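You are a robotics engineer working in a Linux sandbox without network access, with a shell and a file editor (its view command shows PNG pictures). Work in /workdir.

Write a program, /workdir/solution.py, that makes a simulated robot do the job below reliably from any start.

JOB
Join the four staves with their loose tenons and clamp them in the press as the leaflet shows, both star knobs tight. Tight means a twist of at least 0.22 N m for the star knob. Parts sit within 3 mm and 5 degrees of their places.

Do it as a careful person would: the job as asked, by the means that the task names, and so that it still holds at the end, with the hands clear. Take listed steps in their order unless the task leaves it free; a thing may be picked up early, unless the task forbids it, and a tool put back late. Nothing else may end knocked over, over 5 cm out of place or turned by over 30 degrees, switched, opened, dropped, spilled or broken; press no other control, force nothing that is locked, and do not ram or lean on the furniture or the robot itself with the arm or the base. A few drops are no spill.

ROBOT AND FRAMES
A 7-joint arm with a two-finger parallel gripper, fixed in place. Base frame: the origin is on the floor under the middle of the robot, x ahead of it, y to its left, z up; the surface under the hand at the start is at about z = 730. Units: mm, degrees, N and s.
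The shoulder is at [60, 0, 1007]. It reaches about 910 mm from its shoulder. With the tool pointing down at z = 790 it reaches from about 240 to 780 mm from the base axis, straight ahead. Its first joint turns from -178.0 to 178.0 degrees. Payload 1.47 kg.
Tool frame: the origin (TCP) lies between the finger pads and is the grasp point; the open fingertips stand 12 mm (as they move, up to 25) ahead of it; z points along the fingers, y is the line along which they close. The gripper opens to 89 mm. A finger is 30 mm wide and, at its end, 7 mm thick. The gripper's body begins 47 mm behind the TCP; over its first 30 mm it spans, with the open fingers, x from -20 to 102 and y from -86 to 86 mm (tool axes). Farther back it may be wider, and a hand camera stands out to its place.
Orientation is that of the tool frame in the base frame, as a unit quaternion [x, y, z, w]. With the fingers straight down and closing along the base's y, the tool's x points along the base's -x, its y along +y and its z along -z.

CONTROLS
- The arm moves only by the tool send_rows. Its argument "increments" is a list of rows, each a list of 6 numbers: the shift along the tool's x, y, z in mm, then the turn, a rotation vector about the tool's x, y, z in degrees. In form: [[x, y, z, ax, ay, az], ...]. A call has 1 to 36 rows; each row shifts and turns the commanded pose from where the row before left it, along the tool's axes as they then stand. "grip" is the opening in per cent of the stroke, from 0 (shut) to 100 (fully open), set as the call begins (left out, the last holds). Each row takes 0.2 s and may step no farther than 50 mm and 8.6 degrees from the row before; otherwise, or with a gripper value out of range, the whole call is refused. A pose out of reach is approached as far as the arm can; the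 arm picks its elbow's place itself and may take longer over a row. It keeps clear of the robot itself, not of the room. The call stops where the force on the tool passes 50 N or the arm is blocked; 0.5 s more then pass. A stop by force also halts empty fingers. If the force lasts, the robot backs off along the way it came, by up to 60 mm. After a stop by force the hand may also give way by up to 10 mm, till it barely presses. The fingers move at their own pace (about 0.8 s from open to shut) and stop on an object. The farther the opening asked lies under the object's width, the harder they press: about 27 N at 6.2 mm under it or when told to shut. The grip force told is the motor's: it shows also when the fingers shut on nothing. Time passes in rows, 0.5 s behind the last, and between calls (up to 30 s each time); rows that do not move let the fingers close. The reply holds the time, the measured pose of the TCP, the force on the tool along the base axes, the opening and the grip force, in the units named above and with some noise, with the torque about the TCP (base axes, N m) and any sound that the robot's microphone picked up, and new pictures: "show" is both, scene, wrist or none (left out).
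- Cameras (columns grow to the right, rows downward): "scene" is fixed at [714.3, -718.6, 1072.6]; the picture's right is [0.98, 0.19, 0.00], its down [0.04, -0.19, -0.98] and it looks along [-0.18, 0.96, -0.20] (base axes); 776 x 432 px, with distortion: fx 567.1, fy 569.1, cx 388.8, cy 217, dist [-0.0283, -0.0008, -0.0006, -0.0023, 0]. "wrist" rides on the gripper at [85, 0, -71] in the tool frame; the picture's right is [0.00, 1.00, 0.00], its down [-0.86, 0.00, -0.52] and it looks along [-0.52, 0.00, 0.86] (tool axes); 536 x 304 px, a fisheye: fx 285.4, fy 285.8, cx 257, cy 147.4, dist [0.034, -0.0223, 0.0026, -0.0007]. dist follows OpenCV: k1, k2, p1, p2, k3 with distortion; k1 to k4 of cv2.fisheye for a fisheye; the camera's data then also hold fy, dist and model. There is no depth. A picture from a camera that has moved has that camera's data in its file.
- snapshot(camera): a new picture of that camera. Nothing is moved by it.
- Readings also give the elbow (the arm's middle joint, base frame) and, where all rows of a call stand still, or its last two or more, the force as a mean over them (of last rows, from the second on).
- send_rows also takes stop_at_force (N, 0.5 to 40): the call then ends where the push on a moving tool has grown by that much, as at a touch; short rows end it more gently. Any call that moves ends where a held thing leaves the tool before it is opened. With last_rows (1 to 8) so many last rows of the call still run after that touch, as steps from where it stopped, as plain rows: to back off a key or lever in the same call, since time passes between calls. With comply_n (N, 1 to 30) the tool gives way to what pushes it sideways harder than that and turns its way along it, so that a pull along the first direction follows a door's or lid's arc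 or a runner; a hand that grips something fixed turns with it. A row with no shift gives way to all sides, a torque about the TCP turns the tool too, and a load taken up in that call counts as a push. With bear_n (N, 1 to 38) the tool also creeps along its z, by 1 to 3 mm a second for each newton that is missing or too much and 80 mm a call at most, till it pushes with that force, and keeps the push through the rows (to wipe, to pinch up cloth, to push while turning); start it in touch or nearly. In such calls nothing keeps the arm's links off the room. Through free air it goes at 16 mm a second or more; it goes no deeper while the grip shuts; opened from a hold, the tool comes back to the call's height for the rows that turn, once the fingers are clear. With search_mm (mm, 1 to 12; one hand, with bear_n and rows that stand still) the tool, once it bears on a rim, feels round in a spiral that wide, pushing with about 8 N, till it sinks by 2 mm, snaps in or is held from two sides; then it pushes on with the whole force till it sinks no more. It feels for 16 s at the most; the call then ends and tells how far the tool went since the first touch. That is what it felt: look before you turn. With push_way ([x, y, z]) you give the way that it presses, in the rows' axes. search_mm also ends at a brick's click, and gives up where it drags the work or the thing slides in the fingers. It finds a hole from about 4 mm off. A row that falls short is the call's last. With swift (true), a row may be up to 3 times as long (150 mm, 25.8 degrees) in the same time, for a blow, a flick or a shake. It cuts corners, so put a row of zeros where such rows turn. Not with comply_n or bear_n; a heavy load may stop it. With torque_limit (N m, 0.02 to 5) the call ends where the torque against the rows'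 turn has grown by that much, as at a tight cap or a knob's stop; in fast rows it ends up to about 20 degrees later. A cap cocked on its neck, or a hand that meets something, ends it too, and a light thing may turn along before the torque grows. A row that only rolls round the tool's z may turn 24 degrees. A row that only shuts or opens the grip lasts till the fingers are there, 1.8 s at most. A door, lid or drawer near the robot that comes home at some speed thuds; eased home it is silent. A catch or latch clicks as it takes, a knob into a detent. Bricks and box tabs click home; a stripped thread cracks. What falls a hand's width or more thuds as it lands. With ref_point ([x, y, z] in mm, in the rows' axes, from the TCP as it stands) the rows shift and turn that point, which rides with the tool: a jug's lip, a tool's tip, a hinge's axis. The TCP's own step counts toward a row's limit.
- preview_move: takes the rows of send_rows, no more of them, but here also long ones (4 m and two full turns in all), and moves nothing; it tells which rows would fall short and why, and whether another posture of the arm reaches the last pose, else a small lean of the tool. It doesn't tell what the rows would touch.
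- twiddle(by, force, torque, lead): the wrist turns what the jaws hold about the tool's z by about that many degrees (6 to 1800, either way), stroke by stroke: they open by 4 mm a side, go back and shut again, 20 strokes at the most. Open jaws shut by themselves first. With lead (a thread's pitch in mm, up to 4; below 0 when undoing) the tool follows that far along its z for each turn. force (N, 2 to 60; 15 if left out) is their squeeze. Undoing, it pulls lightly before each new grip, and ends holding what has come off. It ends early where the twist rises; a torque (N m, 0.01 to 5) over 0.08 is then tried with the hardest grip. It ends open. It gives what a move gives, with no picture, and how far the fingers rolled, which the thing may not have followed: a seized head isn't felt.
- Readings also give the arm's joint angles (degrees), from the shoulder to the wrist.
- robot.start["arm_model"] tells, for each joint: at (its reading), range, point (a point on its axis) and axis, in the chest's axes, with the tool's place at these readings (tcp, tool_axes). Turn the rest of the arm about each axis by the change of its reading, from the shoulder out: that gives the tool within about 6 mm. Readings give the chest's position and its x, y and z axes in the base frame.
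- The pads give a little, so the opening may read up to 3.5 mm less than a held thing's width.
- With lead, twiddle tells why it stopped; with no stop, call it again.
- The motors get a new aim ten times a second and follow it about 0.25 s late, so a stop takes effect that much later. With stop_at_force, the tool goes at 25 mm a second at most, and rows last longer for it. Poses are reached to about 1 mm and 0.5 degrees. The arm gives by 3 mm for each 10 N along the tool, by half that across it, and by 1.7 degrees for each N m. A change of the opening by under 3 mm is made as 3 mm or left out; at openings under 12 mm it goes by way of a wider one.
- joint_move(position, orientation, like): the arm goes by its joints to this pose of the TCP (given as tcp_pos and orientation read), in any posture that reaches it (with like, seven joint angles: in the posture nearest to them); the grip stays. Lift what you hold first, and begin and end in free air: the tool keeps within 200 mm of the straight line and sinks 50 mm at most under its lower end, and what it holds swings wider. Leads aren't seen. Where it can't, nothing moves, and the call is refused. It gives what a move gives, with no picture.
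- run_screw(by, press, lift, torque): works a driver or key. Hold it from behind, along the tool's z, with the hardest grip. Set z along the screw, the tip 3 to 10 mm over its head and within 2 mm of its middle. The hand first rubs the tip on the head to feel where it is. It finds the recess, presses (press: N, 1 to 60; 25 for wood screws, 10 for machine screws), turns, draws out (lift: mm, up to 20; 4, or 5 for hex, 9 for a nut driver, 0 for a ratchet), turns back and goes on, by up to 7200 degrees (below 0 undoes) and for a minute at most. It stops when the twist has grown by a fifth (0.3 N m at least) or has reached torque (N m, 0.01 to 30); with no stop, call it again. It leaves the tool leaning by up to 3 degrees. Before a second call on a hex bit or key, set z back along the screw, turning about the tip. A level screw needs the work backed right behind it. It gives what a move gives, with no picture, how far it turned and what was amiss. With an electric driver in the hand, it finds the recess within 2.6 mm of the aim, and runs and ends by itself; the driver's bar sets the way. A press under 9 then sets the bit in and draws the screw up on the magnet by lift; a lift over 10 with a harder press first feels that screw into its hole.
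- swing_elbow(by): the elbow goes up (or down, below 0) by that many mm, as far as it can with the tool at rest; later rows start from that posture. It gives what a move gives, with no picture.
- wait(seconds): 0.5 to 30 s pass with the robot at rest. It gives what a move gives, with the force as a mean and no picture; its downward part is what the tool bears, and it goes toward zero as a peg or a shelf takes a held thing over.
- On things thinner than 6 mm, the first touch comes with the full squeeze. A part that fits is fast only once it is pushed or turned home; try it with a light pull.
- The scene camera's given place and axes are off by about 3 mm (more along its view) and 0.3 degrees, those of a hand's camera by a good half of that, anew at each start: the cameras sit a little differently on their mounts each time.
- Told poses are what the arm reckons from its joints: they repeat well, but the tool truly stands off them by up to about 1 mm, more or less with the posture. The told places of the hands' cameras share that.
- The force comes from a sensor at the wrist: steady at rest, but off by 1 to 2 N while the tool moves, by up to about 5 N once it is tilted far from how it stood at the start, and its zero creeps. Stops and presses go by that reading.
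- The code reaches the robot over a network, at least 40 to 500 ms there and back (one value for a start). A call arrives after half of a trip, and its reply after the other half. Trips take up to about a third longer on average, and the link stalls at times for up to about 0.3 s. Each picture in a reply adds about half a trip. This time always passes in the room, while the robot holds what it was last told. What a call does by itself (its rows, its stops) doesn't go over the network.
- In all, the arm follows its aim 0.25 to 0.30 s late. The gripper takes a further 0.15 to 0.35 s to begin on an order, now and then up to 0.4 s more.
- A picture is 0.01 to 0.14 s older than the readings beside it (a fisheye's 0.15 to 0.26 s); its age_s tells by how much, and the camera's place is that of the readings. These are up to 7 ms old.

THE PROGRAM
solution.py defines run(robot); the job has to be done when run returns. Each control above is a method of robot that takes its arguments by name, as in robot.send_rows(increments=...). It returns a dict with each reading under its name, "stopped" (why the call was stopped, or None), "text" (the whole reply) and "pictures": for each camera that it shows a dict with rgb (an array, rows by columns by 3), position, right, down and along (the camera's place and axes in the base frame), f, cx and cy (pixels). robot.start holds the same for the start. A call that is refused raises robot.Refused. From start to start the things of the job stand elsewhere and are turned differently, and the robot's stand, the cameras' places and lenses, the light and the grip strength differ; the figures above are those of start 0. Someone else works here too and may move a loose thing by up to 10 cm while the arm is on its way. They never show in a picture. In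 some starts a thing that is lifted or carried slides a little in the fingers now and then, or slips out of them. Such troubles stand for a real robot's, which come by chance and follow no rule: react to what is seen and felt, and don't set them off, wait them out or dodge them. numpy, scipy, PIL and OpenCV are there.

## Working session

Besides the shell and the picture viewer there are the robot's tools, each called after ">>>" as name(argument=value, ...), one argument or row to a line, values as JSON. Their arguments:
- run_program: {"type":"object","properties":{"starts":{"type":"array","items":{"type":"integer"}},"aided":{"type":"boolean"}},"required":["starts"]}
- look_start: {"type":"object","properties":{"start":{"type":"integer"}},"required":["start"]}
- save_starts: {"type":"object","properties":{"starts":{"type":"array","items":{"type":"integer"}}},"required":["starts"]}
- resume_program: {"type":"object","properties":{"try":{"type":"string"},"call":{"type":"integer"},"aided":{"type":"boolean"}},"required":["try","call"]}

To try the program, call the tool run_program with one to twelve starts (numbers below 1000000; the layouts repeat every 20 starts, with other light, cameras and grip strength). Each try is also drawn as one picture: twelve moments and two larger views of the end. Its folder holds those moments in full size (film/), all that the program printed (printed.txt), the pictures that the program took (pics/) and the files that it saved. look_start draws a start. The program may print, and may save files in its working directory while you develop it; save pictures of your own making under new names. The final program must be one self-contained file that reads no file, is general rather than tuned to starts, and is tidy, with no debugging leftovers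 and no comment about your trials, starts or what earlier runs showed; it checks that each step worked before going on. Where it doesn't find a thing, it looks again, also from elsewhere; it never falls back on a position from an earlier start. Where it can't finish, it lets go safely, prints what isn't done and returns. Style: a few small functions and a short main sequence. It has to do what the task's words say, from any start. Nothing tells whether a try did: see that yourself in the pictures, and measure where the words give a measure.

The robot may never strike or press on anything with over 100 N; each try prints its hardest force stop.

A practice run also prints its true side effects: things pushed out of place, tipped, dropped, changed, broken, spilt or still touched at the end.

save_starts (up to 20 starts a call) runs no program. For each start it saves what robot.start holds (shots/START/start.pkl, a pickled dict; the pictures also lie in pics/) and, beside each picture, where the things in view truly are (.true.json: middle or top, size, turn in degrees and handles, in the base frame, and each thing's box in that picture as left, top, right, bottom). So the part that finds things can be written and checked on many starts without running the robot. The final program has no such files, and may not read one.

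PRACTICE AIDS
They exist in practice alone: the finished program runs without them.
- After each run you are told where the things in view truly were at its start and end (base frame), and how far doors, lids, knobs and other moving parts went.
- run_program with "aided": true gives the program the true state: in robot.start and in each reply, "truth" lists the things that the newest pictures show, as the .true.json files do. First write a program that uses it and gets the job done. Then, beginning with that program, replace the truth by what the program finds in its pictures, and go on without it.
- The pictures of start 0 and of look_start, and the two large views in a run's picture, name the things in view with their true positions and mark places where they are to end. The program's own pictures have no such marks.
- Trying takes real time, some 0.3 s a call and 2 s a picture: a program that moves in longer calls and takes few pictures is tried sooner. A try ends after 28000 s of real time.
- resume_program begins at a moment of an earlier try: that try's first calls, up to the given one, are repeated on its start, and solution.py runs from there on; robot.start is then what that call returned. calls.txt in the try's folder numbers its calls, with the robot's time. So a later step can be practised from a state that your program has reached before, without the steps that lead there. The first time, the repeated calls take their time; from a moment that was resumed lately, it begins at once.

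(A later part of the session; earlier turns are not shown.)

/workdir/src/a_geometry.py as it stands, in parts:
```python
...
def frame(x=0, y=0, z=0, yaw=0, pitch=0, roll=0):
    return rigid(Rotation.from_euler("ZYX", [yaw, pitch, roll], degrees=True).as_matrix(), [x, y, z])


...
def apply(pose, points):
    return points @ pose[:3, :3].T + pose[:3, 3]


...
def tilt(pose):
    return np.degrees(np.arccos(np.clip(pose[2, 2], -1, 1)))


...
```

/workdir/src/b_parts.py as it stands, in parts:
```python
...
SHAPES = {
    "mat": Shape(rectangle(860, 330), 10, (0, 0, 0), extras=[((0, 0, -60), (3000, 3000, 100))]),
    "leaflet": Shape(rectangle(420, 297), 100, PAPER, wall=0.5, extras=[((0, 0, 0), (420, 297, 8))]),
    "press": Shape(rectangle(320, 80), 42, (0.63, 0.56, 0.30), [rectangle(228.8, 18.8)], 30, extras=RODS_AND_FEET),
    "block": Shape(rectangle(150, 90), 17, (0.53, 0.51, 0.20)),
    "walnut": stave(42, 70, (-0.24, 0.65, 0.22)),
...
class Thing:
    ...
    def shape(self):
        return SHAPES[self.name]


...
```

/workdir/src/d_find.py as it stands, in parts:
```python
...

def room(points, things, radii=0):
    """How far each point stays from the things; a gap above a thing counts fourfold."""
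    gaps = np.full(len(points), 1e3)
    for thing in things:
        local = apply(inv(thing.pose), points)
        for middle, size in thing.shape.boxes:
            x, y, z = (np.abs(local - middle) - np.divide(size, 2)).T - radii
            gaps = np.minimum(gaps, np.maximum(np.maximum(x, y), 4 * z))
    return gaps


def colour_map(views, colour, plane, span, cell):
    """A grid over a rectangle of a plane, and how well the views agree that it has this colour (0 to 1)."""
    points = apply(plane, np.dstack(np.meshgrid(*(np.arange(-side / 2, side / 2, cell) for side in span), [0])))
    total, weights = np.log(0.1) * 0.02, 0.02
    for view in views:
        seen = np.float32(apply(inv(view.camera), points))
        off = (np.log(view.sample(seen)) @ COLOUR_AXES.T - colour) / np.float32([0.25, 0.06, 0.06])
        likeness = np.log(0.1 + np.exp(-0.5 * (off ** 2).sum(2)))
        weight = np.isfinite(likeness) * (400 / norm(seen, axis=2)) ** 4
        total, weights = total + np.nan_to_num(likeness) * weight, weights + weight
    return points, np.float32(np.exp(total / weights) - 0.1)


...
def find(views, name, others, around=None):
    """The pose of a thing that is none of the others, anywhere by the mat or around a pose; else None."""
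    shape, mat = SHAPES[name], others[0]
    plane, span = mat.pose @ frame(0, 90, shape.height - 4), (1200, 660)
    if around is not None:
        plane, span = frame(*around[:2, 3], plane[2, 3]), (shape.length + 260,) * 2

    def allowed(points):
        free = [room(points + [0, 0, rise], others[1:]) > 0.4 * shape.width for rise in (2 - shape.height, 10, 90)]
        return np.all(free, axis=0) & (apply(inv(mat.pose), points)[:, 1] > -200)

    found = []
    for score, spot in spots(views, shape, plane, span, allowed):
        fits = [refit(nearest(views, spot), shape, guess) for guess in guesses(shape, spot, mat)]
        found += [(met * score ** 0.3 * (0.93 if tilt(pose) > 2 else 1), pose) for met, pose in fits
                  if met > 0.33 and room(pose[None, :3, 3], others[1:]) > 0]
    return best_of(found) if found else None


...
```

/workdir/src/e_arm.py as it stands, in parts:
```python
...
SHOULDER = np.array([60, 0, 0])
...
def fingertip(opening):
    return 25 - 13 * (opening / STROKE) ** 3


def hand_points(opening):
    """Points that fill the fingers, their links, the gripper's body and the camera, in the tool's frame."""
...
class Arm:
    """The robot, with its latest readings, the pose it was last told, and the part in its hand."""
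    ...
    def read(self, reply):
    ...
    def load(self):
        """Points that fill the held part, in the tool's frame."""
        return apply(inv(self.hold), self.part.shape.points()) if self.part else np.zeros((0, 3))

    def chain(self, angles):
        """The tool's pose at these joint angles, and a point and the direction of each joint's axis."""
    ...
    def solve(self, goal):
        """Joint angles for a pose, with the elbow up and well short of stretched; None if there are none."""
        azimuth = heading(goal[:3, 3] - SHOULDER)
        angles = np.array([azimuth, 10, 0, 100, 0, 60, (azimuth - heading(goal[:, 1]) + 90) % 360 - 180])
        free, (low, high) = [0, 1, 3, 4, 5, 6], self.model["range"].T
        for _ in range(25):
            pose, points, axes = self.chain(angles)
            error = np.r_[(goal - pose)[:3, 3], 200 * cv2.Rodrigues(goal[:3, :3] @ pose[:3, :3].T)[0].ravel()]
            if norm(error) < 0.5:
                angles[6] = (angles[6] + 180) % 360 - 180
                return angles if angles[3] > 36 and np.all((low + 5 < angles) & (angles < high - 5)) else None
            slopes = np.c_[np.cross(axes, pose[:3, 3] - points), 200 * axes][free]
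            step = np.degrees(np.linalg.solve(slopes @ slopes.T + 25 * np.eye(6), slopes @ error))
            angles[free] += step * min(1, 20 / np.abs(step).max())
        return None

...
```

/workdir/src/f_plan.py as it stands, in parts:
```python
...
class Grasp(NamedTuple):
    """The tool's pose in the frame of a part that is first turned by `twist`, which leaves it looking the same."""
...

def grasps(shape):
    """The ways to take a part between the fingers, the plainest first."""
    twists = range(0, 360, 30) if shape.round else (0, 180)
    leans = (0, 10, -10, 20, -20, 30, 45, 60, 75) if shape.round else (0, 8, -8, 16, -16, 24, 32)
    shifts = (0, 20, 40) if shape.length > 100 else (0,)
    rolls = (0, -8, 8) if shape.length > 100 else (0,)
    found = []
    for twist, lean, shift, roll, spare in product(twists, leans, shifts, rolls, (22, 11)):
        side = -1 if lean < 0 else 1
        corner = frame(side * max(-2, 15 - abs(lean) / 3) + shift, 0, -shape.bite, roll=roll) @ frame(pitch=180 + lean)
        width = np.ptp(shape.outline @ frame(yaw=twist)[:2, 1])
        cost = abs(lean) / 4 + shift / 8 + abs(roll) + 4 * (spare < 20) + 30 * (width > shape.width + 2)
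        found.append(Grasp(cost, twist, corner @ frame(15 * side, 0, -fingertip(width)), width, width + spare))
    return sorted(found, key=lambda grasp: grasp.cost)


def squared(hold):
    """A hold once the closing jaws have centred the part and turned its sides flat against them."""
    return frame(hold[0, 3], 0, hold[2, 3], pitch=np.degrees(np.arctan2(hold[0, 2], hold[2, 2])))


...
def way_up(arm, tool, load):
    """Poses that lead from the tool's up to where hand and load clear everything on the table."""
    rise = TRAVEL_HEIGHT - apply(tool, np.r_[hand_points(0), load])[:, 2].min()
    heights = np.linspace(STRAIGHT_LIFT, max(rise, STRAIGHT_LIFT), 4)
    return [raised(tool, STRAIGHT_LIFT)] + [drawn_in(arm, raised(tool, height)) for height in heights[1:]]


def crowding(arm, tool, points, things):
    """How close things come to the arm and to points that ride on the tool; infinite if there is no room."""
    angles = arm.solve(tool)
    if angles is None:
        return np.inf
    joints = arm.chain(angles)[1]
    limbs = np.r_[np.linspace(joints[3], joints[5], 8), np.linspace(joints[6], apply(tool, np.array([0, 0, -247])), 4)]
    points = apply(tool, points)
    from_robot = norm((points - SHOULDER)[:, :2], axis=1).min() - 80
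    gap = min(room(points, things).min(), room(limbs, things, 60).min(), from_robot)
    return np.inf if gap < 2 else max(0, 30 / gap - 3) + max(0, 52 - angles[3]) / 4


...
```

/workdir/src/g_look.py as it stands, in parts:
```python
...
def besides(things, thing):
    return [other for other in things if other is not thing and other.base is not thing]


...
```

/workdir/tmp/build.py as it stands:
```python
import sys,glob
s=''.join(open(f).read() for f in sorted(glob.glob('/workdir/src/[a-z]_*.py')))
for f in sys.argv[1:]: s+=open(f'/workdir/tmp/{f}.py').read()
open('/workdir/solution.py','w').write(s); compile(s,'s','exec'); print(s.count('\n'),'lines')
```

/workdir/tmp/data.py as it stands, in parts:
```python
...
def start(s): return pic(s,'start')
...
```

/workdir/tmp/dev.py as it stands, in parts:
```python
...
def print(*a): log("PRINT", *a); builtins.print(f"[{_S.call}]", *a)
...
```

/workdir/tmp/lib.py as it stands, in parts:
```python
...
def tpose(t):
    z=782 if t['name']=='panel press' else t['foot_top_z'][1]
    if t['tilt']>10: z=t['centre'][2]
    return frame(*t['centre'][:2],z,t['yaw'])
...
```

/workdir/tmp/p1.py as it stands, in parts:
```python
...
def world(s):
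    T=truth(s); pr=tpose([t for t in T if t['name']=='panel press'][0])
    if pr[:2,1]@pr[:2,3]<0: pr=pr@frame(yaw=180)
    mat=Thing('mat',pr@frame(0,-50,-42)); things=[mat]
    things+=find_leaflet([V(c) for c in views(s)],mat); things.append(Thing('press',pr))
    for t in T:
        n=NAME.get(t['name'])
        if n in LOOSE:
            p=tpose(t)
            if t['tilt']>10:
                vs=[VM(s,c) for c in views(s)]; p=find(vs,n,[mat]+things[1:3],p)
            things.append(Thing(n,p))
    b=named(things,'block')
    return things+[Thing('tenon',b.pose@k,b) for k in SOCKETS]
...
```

```bash
cd /workdir/tmp; cat > p3.py <<'E'
from p1 import *
r=type('R',(),{})(); r.start=pickle.load(open('/workdir/shots/0/start.pkl','rb')); arm=Arm(r)
def why(tool,pts,things):
    a=arm.solve(tool)
    if a is None: return 'ik'
    j=arm.chain(a)[1]; limbs=np.r_[np.linspace(j[3],j[5],8),np.linspace(j[6],apply(tool,np.array([0,0,-247])),4)]; P=apply(tool,pts)
    c=[(room(P,[t]).min(),'hand-'+t.name) for t in things]+[(room(limbs,[t],60).min(),'limb-'+t.name) for t in things]+[(norm((P-SHOULDER)[:,:2],axis=1).min()-80,'robot')]
    g,n=min(c); return f'{n}{g:.0f}' if g<2 else 'ok'
from collections import Counter
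for s,n in ((100,'knob'),(103,'spacer'),(110,'knob'),(114,'spacer'),(118,'spacer'),(111,'knob'),(115,'knob')):
    th=world(s); mat=th[0]
    for p in [t for t in th if t.name==n]:
        o=besides(th,p); C=Counter()
        for g in grasps(p.shape):
            if g.opening-g.width<20: continue
            tool=p.pose@frame(yaw=g.twist)@g.hold; w=why(tool,hand_points(g.opening),o)
            if w=='ok':
                for k,q in enumerate(way_up(arm,tool,np.zeros((0,3)))):
                    w2=why(q,hand_points(g.opening),o)
                    if w2!='ok': w=f'up{k}'+w2; break
            C[w.rstrip('-0123456789')]+=1
        print(s,n,p.pose[:3,3],'r',round(norm(p.pose[:2,3]-[60,0])),'uv',(inv(mat.pose)@p.pose)[:2,3].round(),'tilt',round(tilt(p.pose)),dict(C))
    print('   leaflet uv',(inv(mat.pose)@th[1].pose@frame(y=-148.5))[:3,3].round())
E
OMP_NUM_THREADS=1 python p3.py
```

```text
100 knob [593.  77. 763.] r 539 uv [204. -31.] tilt 0 {'ok': 64, 'hand-press': 8, 'ik': 17, 'limb-press': 15, 'up0ik': 1, 'hand-mat': 3}
100 knob [899. 182. 753.] r 859 uv [346. 259.] tilt 0 {'ik': 102, 'limb-press': 3, 'limb-mat': 1, 'ok': 1, 'limb-block': 1}
   leaflet uv [-245.  191.  -12.]
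103 spacer [277.  -3. 740.] r 217 uv [ 193. -178.] tilt 0 {'ik': 73, 'hand-mat': 33, 'robot': 2}
103 spacer [788. -37. 740.] r 729 uv [227. 333.] tilt 0 {'ik': 63, 'ok': 25, 'up0ik': 2, 'limb-press': 15, 'hand-mat': 2, 'limb-tenon': 1}
   leaflet uv [-258.  196.  -15.]
110 knob [ 338. -476.  763.] r 551 uv [ 316. -117.] tilt 0 {'ok': 84, 'ik': 18, 'limb-press': 4, 'up1ik': 1, 'limb-mat': 1}
110 knob [ 684. -491.  753.] r 794 uv [331. 229.] tilt 0 {'ik': 90, 'limb-press': 14, 'hand-block': 1, 'limb-block': 1, 'hand-mat': 1, 'limb-mat': 1}
   leaflet uv [-240.  196.   -7.]
114 spacer [273.  30. 740.] r 215 uv [ -40. -182.] tilt 0 {'ik': 77, 'hand-mat': 30, 'robot': 1}
114 spacer [ 548. -422.  750.] r 645 uv [412.  93.] tilt 0 {'ok': 67, 'ik': 28, 'up0ik': 2, 'hand-tenon': 5, 'limb-press': 3, 'limb-block': 2, 'hand-mat': 1}
   leaflet uv [-291.  183.  -10.]
118 spacer [508.87 -39.57 738.81] r 451 uv [ 278. -173.] tilt 92 {'ik': 61, 'limb-mat': 22, 'hand-mat': 25}
118 spacer [814.  87. 750.] r 759 uv [404. 132.] tilt 0 {'ik': 80, 'up0ik': 1, 'ok': 15, 'hand-block': 5, 'limb-press': 1, 'hand-tenon': 2, 'limb-block': 2, 'limb-knob': 2}
   leaflet uv [-294.  185.   -9.]
111 knob [ 421. -458.  763.] r 583 uv [398. -34.] tilt 0 {'ik': 20, 'ok': 80, 'up3ik': 1, 'limb-press': 2, 'limb-tenon': 2, 'hand-mat': 2, 'hand-bar': 1}
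111 knob [ 731. -464.  753.] r 816 uv [404. 276.] tilt 0 {'ik': 97, 'ok': 3, 'limb-press': 6, 'limb-block': 2}
   leaflet uv [-265.  192.  -11.]
115 knob [843.53 197.22 749.8 ] r 808 uv [397. 181.] tilt 40 {'ik': 106, 'ok': 1, 'hand-mat': 1}
115 knob [546.  59. 763.] r 490 uv [ 284. -127.] tilt 0 {'ok': 88, 'limb-press': 3, 'ik': 13, 'limb-bar': 2, 'up0limb-press': 1, 'hand-mat': 1}
   leaflet uv [-282.  194.   -7.]
```

```bash
cd /workdir; python - <<'E'
p='src/d_find.py'; s=open(p).read()
a=s.index('def room('); b=s.index('def colour_map')
s=s[:a]+'''def room(points, things, upward=4):
    """How far each point stays from the things; a gap above a thing counts `upward` times."""
    gaps = np.full(len(points), 1e3)
    for thing in things:
        local = apply(inv(thing.pose), points)
        for middle, size in thing.shape.boxes:
            outside = np.maximum(np.abs(local - middle) - np.divide(size, 2), 0) * [1, 1, upward]
            gaps = np.minimum(gaps, norm(outside, axis=1))
    return gaps


'''+s[b:]
s=s.replace("plane, span = frame(*around[:2, 3], plane[2, 3]), (shape.length + 260,) * 2","plane[:2, 3], span = around[:2, 3], (shape.length + 260,) * 2")
open(p,'w').write(s)
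p='src/f_plan.py'; s=open(p).read()
s=s.replace("room(limbs, things, 60).min()","room(limbs, things, 1).min() - 58")
a=s.index('def grasps('); b=s.index('def squared')
s=s[:a]+'''def grasps(shape):
    """The ways to take a part between the fingers, the plainest first."""
    if shape.round:
        ways = product(range(0, 360, 30), (0, 10, -10, 20, -20, 30, -30, 45, 55, 65, 75), (0, 7, -7), (0,), (1, 0.7))
    elif shape is SHAPES["tenon"]:
        ways = product((0, 180), (0, 8, -8, 16, -16, 24, 32), (0,), (0,), (1,))
    else:
        ways = product((0, 180), (0, 8, -8, 16, -16, 24, 32), (0, 20, 40), (0, 8, -8), (1,))
    found = []
    for (twist, lean, shift, roll, depth), spare in product(ways, (22, 11)):
        side, width = -1 if lean < 0 else 1, np.ptp(shape.outline @ frame(yaw=twist)[:2, 1])
        corner = frame(side * max(-2, 15 - abs(lean) / 3) + shift, 0, -shape.bite * depth, roll=roll) @ frame(pitch=180 + lean)
        cost = abs(lean) / 4 + 25 * abs(shift) / shape.length + abs(roll) + 20 * (1 - depth) + 4 * (spare < 20)
        cost += 30 * (width > shape.width + 2)
        found.append(Grasp(cost, twist, corner @ frame(15 * side, 0, -fingertip(width)), width, width + spare))
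    return sorted(found, key=lambda grasp: grasp.cost)


'''+s[b:]
open(p,'w').write(s)
p='src/e_arm.py'; s=open(p).read()
s=s.replace("(low + 5 < angles) & (angles < high - 5)","(low + 3 < angles) & (angles < high - 3)")
open(p,'w').write(s)
p='tmp/p1.py'; s=open(p).read()
s=s.replace("            p=tpose(t)\n","            p=tpose(t)\n            if n=='spacer': p[:3,:3]=pr[:3,:3]\n")
open(p,'w').write(s)
E
python tmp/build.py dev; cd tmp; OMP_NUM_THREADS=1 timeout 560 python p1.py 100 103 110 111 114 115 118 119 106
```

```text
968 lines
100 ten:l8,c2+2+0 ten:l16,c4+1+0 knoPARK(t0):l55,c14+3+0 15s
103 map:l0,c4+0+0 che:l8,c2+3+0 spa:l10,c10+1+0 spa:l10,c2+2+0 knoPARK(t44):l45,c11+1+0 13s
110 wal:l0,c4+9+0 map:l8,c4+0+0 spaPARK(t36):l20,c5+1+0 knoPARK(t0):l30,c8+4+0 18s
111 wal:l0,c4+0+0 knoPARK(t0):l30,c8+3+0 9s
114 spa:l10,c2+4+0 5s
115 wal:l0,c8+4+0 ten:l0,c0+3+1 ten:l0,c0+4+0 che:l16,c4+4+0 ten:l8,c2+3+0 spa:l10,c2+2+0 spa:l20,c5+2+0 knoPARK(t0):l30,c14+1+0 18s
118 spacer:NONEPARK(t93) spa:l20,c5+3+0 34s
```

>>> run_program(
  starts=[12,1,5,17],
  aided=true,
)

```text
start 12: the program ran to its end; ended at 666 s after 398 calls; force stops 0; side effects: none; picture: runs/015_start12/film.png
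truly, at the start (base frame, mm): walnut stave middle [490.0, 195.0, 761.0], turned -90.0 degrees; loose tenon middle [516.0, -355.0, 760.0], turned -90.0 degrees; loose tenon middle [516.0, -405.0, 760.0], turned -90.0 degrees; maple stave middle [328.0, 178.0, 757.0], turned -64.0 degrees; loose tenon middle [516.0, -455.0, 760.0], turned -90.0 degrees; loose tenon middle [564.0, -355.0, 760.0], turned -90.0 degrees; cherry stave middle [579.0, 267.0, 758.0], turned 88.0 degrees; loose tenon middle [564.0, -405.0, 760.0], turned -90.0 degrees; loose tenon middle [564.0, -455.0, 760.0], turned -90.0 degrees; beech stave middle [415.0, 195.0, 759.0], turned -90.0 degrees; clamp bar middle [350.0, -110.0, 751.0], turned -90.0 degrees; nylon spacer middle [572.0, -515.0, 745.0], turned 41.0 degrees; nylon spacer middle [690.0, -325.0, 735.0], turned 26.0 degrees; star knob middle [292.0, -247.0, 752.0], turned 45.0 degrees; star knob middle [452.0, -399.0, 752.0], turned -46.0 degrees
truly, at the end (base frame, mm): walnut stave middle [505.0, -110.0, 791.0], turned -90.0 degrees; loose tenon middle [505.0, -40.0, 812.0], turned -90.0 degrees; loose tenon middle [518.0, -404.0, 760.0], turned -91.0 degrees; maple stave middle [362.0, 203.0, 749.0], turned -82.0 degrees; loose tenon middle [517.0, -454.0, 760.0], turned -91.0 degrees; loose tenon middle [505.0, -181.0, 812.0], turned -90.0 degrees; cherry stave middle [579.0, 267.0, 758.0], turned 88.0 degrees; loose tenon middle [566.0, -405.0, 760.0], turned -91.0 degrees; loose tenon middle [565.0, -455.0, 760.0], turned -91.0 degrees; beech stave middle [415.0, 195.0, 759.0], turned -89.0 degrees; clamp bar middle [350.0, -110.0, 751.0], turned -90.0 degrees; nylon spacer middle [572.0, -515.0, 745.0], turned 41.0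 degrees; nylon spacer middle [690.0, -325.0, 735.0], turned 26.0 degrees; star knob middle [292.0, -247.0, 752.0], turned 45.0 degrees; star knob middle [452.0, -399.0, 752.0], turned -46.0 degrees; panel press middle [505.0, -110.0, 854.0], turned -90.0 degrees
[147] the maple slipped out of the fingers; trying again
[228] the maple is not where it was seen; trying again
[270] the maple is not where it was seen; trying again
[312] the maple is not where it was seen; trying again
[354] the maple is not where it was seen; trying again
[396] the maple is not where it was seen; trying again
CRASH 398 Trouble('the maple could not be fitted')

start 1: the program ran to its end; ended at 608 s after 345 calls; force stops 0; side effects: none; picture: runs/015_start1/film.png
truly, at the start (base frame, mm): walnut stave middle [467.0, 426.0, 761.0], turned -93.0 degrees; loose tenon middle [466.0, -205.0, 760.0], turned -90.0 degrees; loose tenon middle [466.0, -255.0, 760.0], turned -90.0 degrees; maple stave middle [223.0, 341.0, 747.0], turned 90.0 degrees; loose tenon middle [466.0, -305.0, 760.0], turned -90.0 degrees; loose tenon middle [514.0, -205.0, 760.0], turned -90.0 degrees; cherry stave middle [545.0, 409.0, 758.0], turned 97.0 degrees; loose tenon middle [514.0, -255.0, 760.0], turned -90.0 degrees; loose tenon middle [514.0, -305.0, 760.0], turned -90.0 degrees; beech stave middle [354.0, 442.0, 759.0], turned 135.0 degrees; clamp bar middle [291.0, 121.0, 751.0], turned 90.0 degrees; nylon spacer middle [304.0, -147.0, 745.0], turned 39.0 degrees; nylon spacer middle [662.0, -66.0, 735.0], turned 155.0 degrees; star knob middle [563.0, -371.0, 752.0], turned -100.0 degrees; star knob middle [318.0, -243.0, 752.0], turned 26.0 degrees; panel press middle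 [455.0, 40.0, 854.0], turned -90.0 degrees
truly, at the end (base frame, mm): walnut stave middle [450.0, 38.0, 791.0], turned 93.0 degrees; maple stave middle [451.0, 38.0, 829.0], turned 94.0 degrees; cherry stave middle [451.0, 38.0, 864.0], turned 94.0 degrees; beech stave middle [451.0, 39.0, 901.0], turned 94.0 degrees; clamp bar middle [449.0, 38.0, 932.0], turned 93.0 degrees; nylon spacer middle [304.0, -147.0, 745.0], turned 39.0 degrees; nylon spacer middle [662.0, -66.0, 735.0], turned 155.0 degrees; star knob middle [563.0, -371.0, 752.0], turned -100.0 degrees; star knob middle [318.0, -243.0, 752.0], turned 26.0 degrees; panel press middle [450.0, 39.0, 854.0], turned -87.0 degrees; striped board parts board middle [405.0, 40.0, 735.0], turned -90.0 degrees; striped board leaflet middle [693.0, 295.0, 863.0], turned -91.0 degrees; tenon block middle [485.0, -255.0, 749.0], turned -90.0 degrees
[344] the bar did not go in; trying again
CRASH 345 Trouble('the bar slipped out of the fingers')

start 5: the program ran to its end; ended at 577 s after 324 calls; force stops 0; side effects: none; picture: runs/015_start5/film.png
truly, at the start (base frame, mm): walnut stave middle [552.0, 370.0, 761.0], turned 88.0 degrees; loose tenon middle [466.0, -205.0, 760.0], turned -90.0 degrees; loose tenon middle [466.0, -255.0, 760.0], turned -90.0 degrees; maple stave middle [249.0, 371.0, 757.0], turned -83.0 degrees; loose tenon middle [466.0, -305.0, 760.0], turned -90.0 degrees; loose tenon middle [514.0, -205.0, 760.0], turned -90.0 degrees; cherry stave middle [423.0, 408.0, 758.0], turned -78.0 degrees; loose tenon middle [514.0, -255.0, 760.0], turned -90.0 degrees; loose tenon middle [514.0, -305.0, 760.0], turned -90.0 degrees; beech stave middle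 [365.0, 345.0, 759.0], turned -90.0 degrees; clamp bar middle [293.0, -8.0, 751.0], turned 102.0 degrees; nylon spacer middle [417.0, -279.0, 745.0], turned -161.0 degrees; nylon spacer middle [676.0, -286.0, 735.0], turned -124.0 degrees; star knob middle [322.0, -361.0, 752.0], turned -67.0 degrees; star knob middle [268.0, -219.0, 752.0], turned 117.0 degrees
truly, at the end (base frame, mm): walnut stave middle [455.0, 41.0, 791.0], turned -90.0 degrees; loose tenon middle [454.0, 86.0, 846.0], turned 90.0 degrees; maple stave middle [454.0, 42.0, 829.0], turned -90.0 degrees; loose tenon middle [469.0, -305.0, 760.0], turned -90.0 degrees; cherry stave middle [423.0, 408.0, 758.0], turned -78.0 degrees; loose tenon middle [454.0, -3.0, 846.0], turned -90.0 degrees; loose tenon middle [516.0, -305.0, 760.0], turned -90.0 degrees; beech stave middle [365.0, 345.0, 759.0], turned -90.0 degrees; clamp bar middle [293.0, -8.0, 751.0], turned 102.0 degrees; nylon spacer middle [417.0, -279.0, 745.0], turned -161.0 degrees; nylon spacer middle [676.0, -286.0, 735.0], turned -124.0 degrees; star knob middle [322.0, -361.0, 752.0], turned -67.0 degrees; star knob middle [268.0, -219.0, 752.0], turned 117.0 degrees; tenon block middle [492.0, -255.0, 749.0], turned -90.0 degrees
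[222] the tenon does not sit in its place; trying again
[271] the hand cannot get at the tenon; trying again
[284] the hand cannot get at the tenon; trying again
[297] the hand cannot get at the tenon; trying again
[310] the hand cannot get at the tenon; trying again
[323] the hand cannot get at the tenon; trying again
CRASH 324 Trouble('the tenon could not be fitted')

start 17: the program ran to its end; ended at 932 s after 550 calls; force stops 0; side effects: none; picture: runs/015_start17/film.png
truly, at the start (base frame, mm): walnut stave middle [209.0, 555.0, 761.0], turned -45.0 degrees; loose tenon middle [616.0, 185.0, 760.0], turned -45.0 degrees; loose tenon middle [651.0, 149.0, 760.0], turned -45.0 degrees; maple stave middle [103.0, 449.0, 757.0], turned -45.0 degrees; loose tenon middle [687.0, 114.0, 760.0], turned -45.0 degrees; loose tenon middle [650.0, 218.0, 760.0], turned -45.0 degrees; cherry stave middle [262.0, 608.0, 758.0], turned -45.0 degrees; loose tenon middle [685.0, 183.0, 760.0], turned -45.0 degrees; loose tenon middle [721.0, 148.0, 760.0], turned -45.0 degrees; beech stave middle [174.0, 461.0, 759.0], turned 132.0 degrees; clamp bar middle [340.0, 224.0, 751.0], turned -29.0 degrees; nylon spacer middle [601.0, 250.0, 745.0], turned 65.0 degrees; nylon spacer middle [644.0, -16.0, 745.0], turned -42.0 degrees; star knob middle [486.0, 93.0, 752.0], turned 35.0 degrees; star knob middle [703.0, 41.0, 752.0], turned 140.0 degrees; striped board parts board middle [400.0, 315.0, 735.0], turned -45.0 degrees
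truly, at the end (base frame, mm): walnut stave middle [436.0, 350.0, 791.0], turned -45.0 degrees; maple stave middle [436.0, 350.0, 829.0], turned -45.0 degrees; cherry stave middle [437.0, 350.0, 864.0], turned -45.0 degrees; beech stave middle [437.0, 349.0, 901.0], turned -45.0 degrees; clamp bar middle [435.0, 350.0, 931.0], turned -45.0 degrees; nylon spacer middle [338.0, 448.0, 947.0], turned 64.0 degrees; nylon spacer middle [534.0, 253.0, 947.0], turned 26.0 degrees; star knob middle [338.0, 448.0, 963.0], turned -125.0 degrees; star knob middle [533.0, 253.0, 963.0], turned 119.0 degrees; panel press middle [436.0, 350.0, 854.0], turned -45.0 degrees; striped board parts board middle [400.0, 315.0, 735.0], turned -45.0 degrees; striped board leaflet middle [416.0, 699.0, 863.0], turned -45.0 degrees
[338] the bar did not go in; trying again
```

```bash
cd /workdir; cp solution.py tmp/sol_015.py; L=runs/015_start17/log.txt; sed -n 1,200p $L | grep -v ' snap$' | grep -v ' join ' | cut -c1-210 | head -70
```

```text
  2 wait  t3 [504.6, 228.3, 1049.8] e[-0.1 -0.2 -0.2] F[-0.8, -0.7, 0.4] M[0.06, -0.11, -0.07] op88.7 J3 1.3 J7 -109.0  mean force: [-0.84, -0.74, 0.55]
  5 wait  t6 [555.8, 63.5, 1050.0] e[-0.3  0.9  0. ] F[-0.7, -1.0, 0.6] M[0.08, -0.09, -0.07] op88.7 J3 -0.9 J7 -109.0  mean force: [-0.78, -0.81, 0.55]
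  8 wait  t9 [547.7, -110.5, 1050.4] e[0.1 0.3 0.4] F[-0.3, -1.1, 0.5] M[0.1, -0.03, -0.01] op88.7 J3 -1.1 J7 -109.2  mean force: [-0.3, -0.99, 0.71]
  11 wait  t12 [480.2, -270.2, 1050.3] e[-0.1  0.7  0.3] F[-0.1, -0.8, 0.1] M[0.1, 0.01, 0.02] op88.7 J3 -1.7 J7 -109.0  mean force: [-0.24, -0.72, 0.3]
  14 wait  t15 [363.4, -398.0, 1050.0] e[1.1 0.3 0. ] F[0.0, -0.8, 0.2] M[0.09, 0.02, 0.04] op88.7 J3 -2.6 J7 -109.1  mean force: [0.07, -0.77, 0.15]
  17 wait  t20 [400.6, 366.3, 1049.8] e[ 0.9 -0.5 -0.2] F[-0.7, -0.4, 0.4] M[0.04, -0.11, -0.07] op88.7 J3 3.8 J7 -108.8  mean force: [-0.75, -0.53, 0.5]
  20 wait  t22 [254.3, 460.4, 1049.9] e[ 0.5 -0.5 -0.1] F[-0.7, -0.5, 0.4] M[0.06, -0.11, -0.06] op88.7 J3 3.1 J7 -108.8  mean force: [-0.75, -0.4, 0.32]
  23 wait  t25 [84.7, 498.6, 1050.2] e[ 0.2 -0.8  0.2] F[-0.5, -0.2, 0.4] M[0.03, -0.08, -0.01] op88.7 J3 2.9 J7 -108.8  mean force: [-0.37, -0.21, 0.34]
  26 wait  t28 [-86.7, 477.9, 1050.2] e[1.1 0.2 0.2] F[-0.3, 0.2, 0.1] M[-0.02, -0.03, 0.02] op88.7 J3 3.2 J7 -108.5  mean force: [-0.44, 0.26, 0.01]
  29 wait  t30 [-241.3, 398.5, 1049.7] e[ 1.   0.2 -0.3] F[-0.2, 0.7, -0.5] M[-0.1, 0.01, 0.04] op88.7 J3 4.9 J7 -108.5  mean force: [-0.09, 0.59, -0.33]
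find: press [432.8 351.6 781.9] y-44.7 t0.0 T- (3.6s)
  32 wait  t42 [454.5, 331.0, 1050.2] e[0.4 0.5 0.3] F[-0.7, -0.9, 0.6] M[0.09, -0.11, -0.09] op88.7 J3 0.0 J7 -112.3  mean force: [-0.65, -0.84, 0.64]
  35 wait  t45 [432.9, 351.9, 1049.7] e[ 0.1  0.3 -0.2] F[-0.1, -0.3, -0.2] M[0.05, -0.02, 0.0] op88.7 J3 4.4 J7 -91.6  mean force: [-0.17, -0.05, -0.26]
refit: press met 0.87 [432.3 351.4 781.8] y-44.8 t0.0 moved [-0.2 -0.5 -0.1 -0.1] T[435.0, 350.0, 854.0] y-45.0 t0 d(local)[ 2.9  0.9 93.2] (0.0s)
  37 send5  t47 [432.8, 351.4, 881.1] e[ 0.  -0.2 -0.8] F[0.1, -0.1, -0.4] M[0.02, 0.03, 0.0] op88.7 J3 1.2 J7 -91.8 
  38 wait  t48 [432.8, 351.6, 882.1] e[ 0.  -0.   0.2] F[-0.1, -0.4, 0.1] M[0.05, 0.0, 0.0] op88.7 J3 1.3 J7 -91.8  mean force: [-0.07, -0.19, 0.08]
  40 send5  t50 [433.0, 351.3, 1050.5] e[ 0.2 -0.3  0.6] F[-0.2, 0.1, 0.1] M[-0.02, -0.01, 0.0] op88.7 J3 2.6 J7 -91.8 
  42 wait  t55 [411.5, 372.5, 1050.2] e[ 0.1 -0.2  0.3] F[0.6, 0.4, -0.7] M[-0.09, 0.05, -0.05] op88.7 J3 0.4 J7 109.8  mean force: [0.74, 0.61, -0.35]
  45 wait  t58 [432.6, 351.8, 1049.9] e[-0.2  0.2 -0. ] F[0.5, 0.1, -0.2] M[-0.02, 0.08, 0.0] op88.7 J3 -3.6 J7 87.6  mean force: [0.23, 0.2, -0.07]
refit: press met 0.89 [438.8 348.5 781.9] y-44.8 t0.0 moved [ 6.5  2.  -0.1 -0.1] T[435.0, 350.0, 854.0] y-45.0 t0 d(local)[-3.8 -1.6 93.1] (0.0s)
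  47 send5  t60 [432.7, 351.5, 881.2] e[-0.1 -0.1 -0.7] F[0.1, 0.1, 0.0] M[-0.02, 0.02, 0.0] op88.7 J3 -2.5 J7 87.5 
  48 wait  t61 [432.5, 351.5, 881.6] e[-0.3 -0.1 -0.3] F[0.1, -0.1, -0.1] M[0.01, 0.02, 0.0] op88.7 J3 -2.5 J7 87.5  mean force: [-0.02, -0.12, -0.01]
  50 send5  t63 [432.6, 351.1, 1050.2] e[-0.2 -0.5  0.3] F[0.0, -0.2, 0.0] M[0.03, 0.0, 0.0] op88.7 J3 -1.7 J7 87.8 
calibrate: [0.07, 2.37, 0.01, -0.12, 0.16, 0.17] [435.6 349.9 782. ] y-44.9 t0.0 T[435.0, 350.0, 854.0] y-45.0 t0 d(local)[-0.5 -0.3 93. ] (0.4s)
find: block [668.5 166.7 757. ] y-44.9 t0.0 T- (3.3s)
find: walnut [209.4 555.1 781.9] y-45.0 t0.0 T[209.0, 555.0, 761.0] y-45.0 t0 d(local)[-0.3 -0.3  0.1] (2.9s)
find: maple [103.4 449.  774. ] y-45.0 t0.0 T[103.0, 449.0, 757.0] y-45.0 t0 d(local)[-0.3 -0.3 -0. ] (2.8s)
find: cherry [262.1 608.3 776. ] y-45.0 t0.1 T[262.0, 608.0, 758.0] y-45.0 t0 d(local)[ 0.1 -0.3 -0. ] (2.7s)
find: bar [340.9 224.3 761.5] y-28.6 t0.1 T[340.0, 224.0, 751.0] y-29.0 t0 d(local)[-0.7 -0.7  0.5] (3.0s)
find: beech [174.7 461.  778.2] y132.0 t0.0 T[174.0, 461.0, 759.0] y132.0 t0 d(local)[ 0.5  0.5 -0.2] (3.6s)
find: spacer [645.3 -15.5 749.9] y-45.1 t0.0 T[644.0, -16.0, 745.0] y-42.0 t0 d(local)[-0.5 -1.2  0.1] (2.6s)
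find: spacer [602.  250.9 749.9] y-43.5 t0.0 T[601.0, 250.0, 745.0] y65.0 t0 d(local)[-0.1 -1.3  0.1] (2.6s)
find: knob [487.1  93.8 762.8] y-24.9 t0.0 T[486.0, 93.0, 752.0] y35.0 t0 d(local)[-0.7 -1.2  0.7] (1.9s)
find: knob [704.1  41.9 762.9] y-38.6 t0.0 T[703.0, 41.0, 752.0] y140.0 t0 d(local)[-0.3 -1.3  0.6] (1.3s)
==== Step(part='walnut', on='press', x=0, z=30, lead=12) @call 50
> locate walnut @call 50
  52 wait  t95 [170.8, 564.2, 1050.2] e[0.3 0.1 0.2] F[-0.5, -0.3, 0.0] M[0.04, -0.06, -0.03] op88.7 J3 2.1 J7 -104.9  mean force: [-0.55, -0.3, 0.33]
  55 wait  t98 [301.5, 520.8, 1049.9] e[-1.7 -0.  -0.1] F[-0.5, -0.8, 0.4] M[0.09, -0.08, -0.07] op88.7 J3 -1.9 J7 -105.6  mean force: [-0.37, -0.62, 0.52]
refit: walnut met 0.69 [209.4 554.8 781.9] y-45.0 t0.0 moved [ 0.2 -0.1 -0.   0. ] T[209.0, 555.0, 761.0] y-45.0 t0 d(local)[-0.4 -0.2  0.1] (0.0s)
easiest_grasp: cost 0.0 twist 0 lean 0 at [-0.   0.   2.9] open 40 (0.1s)
  58 send6 {'grip': np.float64(44.943820224719104)} t103 [210.1, 554.3, 874.8] e[ 0.7 -0.5 -0. ] F[0.3, -0.2, 0.1] M[0.03, 0.06, 0.01] op40.0 J3 -0.5 J7 -60.3 
  59 wait  t104 [209.8, 554.5, 874.8] e[ 0.4 -0.3 -0. ] F[-0.2, -0.2, 0.1] M[0.02, -0.01, 0.0] op40.0 J3 -0.5 J7 -60.3  mean force: [0.07, -0.23, 0.01]
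refit: walnut met 0.79 [209.7 554.5 781.9] y-44.9 t0.0 moved [ 0.4 -0.  -0.   0.1] T[209.0, 555.0, 761.0] y-45.0 t0 d(local)[-0.9 -0.2  0.1] (0.0s)
  61 send3  t105 [209.7, 554.2, 824.0] e[-0.  -0.3 -0.8] F[0.2, -0.3, -0.1] M[0.05, 0.06, 0.01] op40.0 J3 0.2 J7 -60.1 
  62 send10 {'stop_at_force': 8} t108 [210.0, 554.8, 785.2] e[0.3 0.3 0.4] F[0.0, -0.2, 0.2] M[0.03, 0.01, 0.0] op40.0 J3 0.6 J7 -59.9 
  63 send1 {'grip': 0.0} t110 [210.0, 554.8, 785.4] e[0.3 0.3 0.6] F[0.0, -0.2, 0.2] M[0.0, -0.03, 0.0] op18.0 J3 0.6 J7 -59.9  mean force: [0.02, -0.24, 0.08]
  64 send4  t111 [209.9, 554.7, 805.6] e[-0.1 -0.1  0.2] F[0.0, -0.1, -1.3] M[0.01, 0.02, -0.01] op18.0 J3 0.8 J7 -59.8 
  65 send9  t113 [210.4, 554.3, 1071.5] e[ 0.5 -0.4  0.9] F[-0.1, 0.0, -1.3] M[-0.01, 0.0, 0.0] op18.0 J3 1.4 J7 -59.9 
  67 wait  t117 [322.6, 335.8, 1070.4] e[ 0.2  0.2 -0.3] F[-0.1, -0.1, -1.1] M[0.01, -0.01, 0.0] op18.0 J3 1.4 J7 -83.3  mean force: [-0.04, -0.25, -1.19]
  68 snap walnut T[322.0, 337.0, 1047.0] y-45.0 t1 d(local)[-1.3  0.4  1.1]
refit: press met 0.83 [435.5 349.8 782. ] y-44.9 t0.0 moved [ 0.  -0.1  0.  -0. ] T[435.0, 350.0, 854.0] y-45.0 t0 d(local)[-0.5 -0.2 93. ] (0.0s)
> lower walnut tool goal [435.5 349.8 815.5] @call 68
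  70 send7  t122 [435.0, 349.4, 875.9] e[-0.5 -0.4  0.4] F[-0.1, -0.4, -1.0] M[0.05, -0.01, 0.01] op18.0 J3 -0.9 J7 -92.4 
  71 send17 {'stop_at_force': 8} t126 [435.8, 351.0, 827.0] e[ 0.3  1.2 15.5] F[-0.3, -1.2, 1.7] M[-0.03, -0.1, -0.07] op18.0 J3 -0.2 J7 -92.2 stopped in row 15: the force on the tool changed by as much as was 
  72 send3 {'bear_n': 12, 'search_mm': 4} t133 [434.4, 347.9, 814.8] e[ -1.4  -3.1 -12.2] F[-0.7, -0.6, 1.5] M[0.18, 0.27, 0.08] op18.0 J3 0.0 J7 -90.6 stopped in row 3: it sank and bears again, or is held from
  73 send1 {'grip': np.float64(35.95505617977528)} t134 [434.4, 348.0, 814.7] e[0.  0.1 3.9] F[-0.2, -0.1, 0.0] M[0.02, -0.02, 0.0] op31.6 J3 0.0 J7 -90.7  mean force: [-0.15, -0.22, 0.05]
  74 send4  t136 [434.9, 348.5, 908.2] e[0.5 0.5 3.5] F[-0.2, -0.2, -0.5] M[0.03, -0.02, 0.0] op31.6 J3 1.0 J7 -90.9 
  75 send2  t137 [434.8, 348.4, 905.0] e[0.4 0.4 0.3] F[0.2, -0.3, -0.2] M[0.05, 0.03, 0.01] op31.6 J3 1.1 J7 -90.9 
  76 wait  t138 [434.8, 348.4, 905.2] e[0.4 0.4 0.5] F[0.2, -0.2, -0.3] M[0.04, 0.04, 0.0] op31.6 J3 1.0 J7 -90.9  mean force: [0.1, 0.02, -0.15]
refit: walnut met 0.77 [435.9 349.4 811.9] y-44.9 t0.0 moved [ 0.6  0.  -0.1  0. ] T[435.0, 350.0, 791.0] y-45.0 t0 d(local)[-1.1 -0.2  0.1] (0.0s)
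  78 send6  t140 [434.4, 348.7, 1051.6] e[-0.4  0.3  1.1] F[-0.1, -0.2, -0.1] M[0.02, 0.0, 0.0] op31.6 J3 2.2 J7 -91.3 
==== Step(part='tenon', on='walnut', x=-70, z=15, lead=15) @call 78
> locate block @call 78
  80 wait  t143 [637.1, 198.8, 1050.1] e[0.2 0.7 0.1] F[-0.7, -1.2, 0.5] M[0.12, -0.09, -0.08] op31.6 J3 -0.2 J7 -103.0  mean force: [-0.63, -1.26, 0.5]
  83 wait  t146 [666.7, 67.4, 1049.4] e[ 0.3  1.1 -0.6] F[-0.7, -1.1, 0.5] M[0.11, -0.07, -0.06] op31.6 J3 1.6 J7 -102.5  mean force: [-0.8, -1.17, 0.4]
refit: block met 0.92 [668.7 166.6 757.3] y-45.0 t0.0 moved [ 0.2  0.   0.3 -0.1] T[668.0, 166.0, 749.0] y-45.0 t0 d(local)[-0.1 -0.9  0.2] (0.0s)
easiest_grasp: cost 0.0 twist 180 lean 0 at [-0.   0.  12.5] open 28 (0.1s)
  86 send6 {'grip': np.float64(31.46067415730337)} t153 [616.1, 184.9, 877.0] e[-0.3 -0.1 -0.8] F[0.0, -0.4, 0.2] M[0.06, 0.01, 0.01] op27.6 J3 -1.0 J7 62.9 
  87 wait  t154 [616.1, 184.8, 877.5] e[-0.3 -0.2 -0.3] F[0.0, -0.3, 0.2] M[0.05, 0.0, 0.01] op27.6 J3 -1.0 J7 62.9  mean force: [-0.01, -0.44, 0.06]
refit: tenon met 0.51 [617.7 184.1 775.3] y-43.5 t0.0 moved [ 1.6  0.3 -0.   1.5] T[616.0, 185.0, 760.0] y-45.0 t0 d(local)[-1.9 -0.5 -0.3] (0.0s)
```

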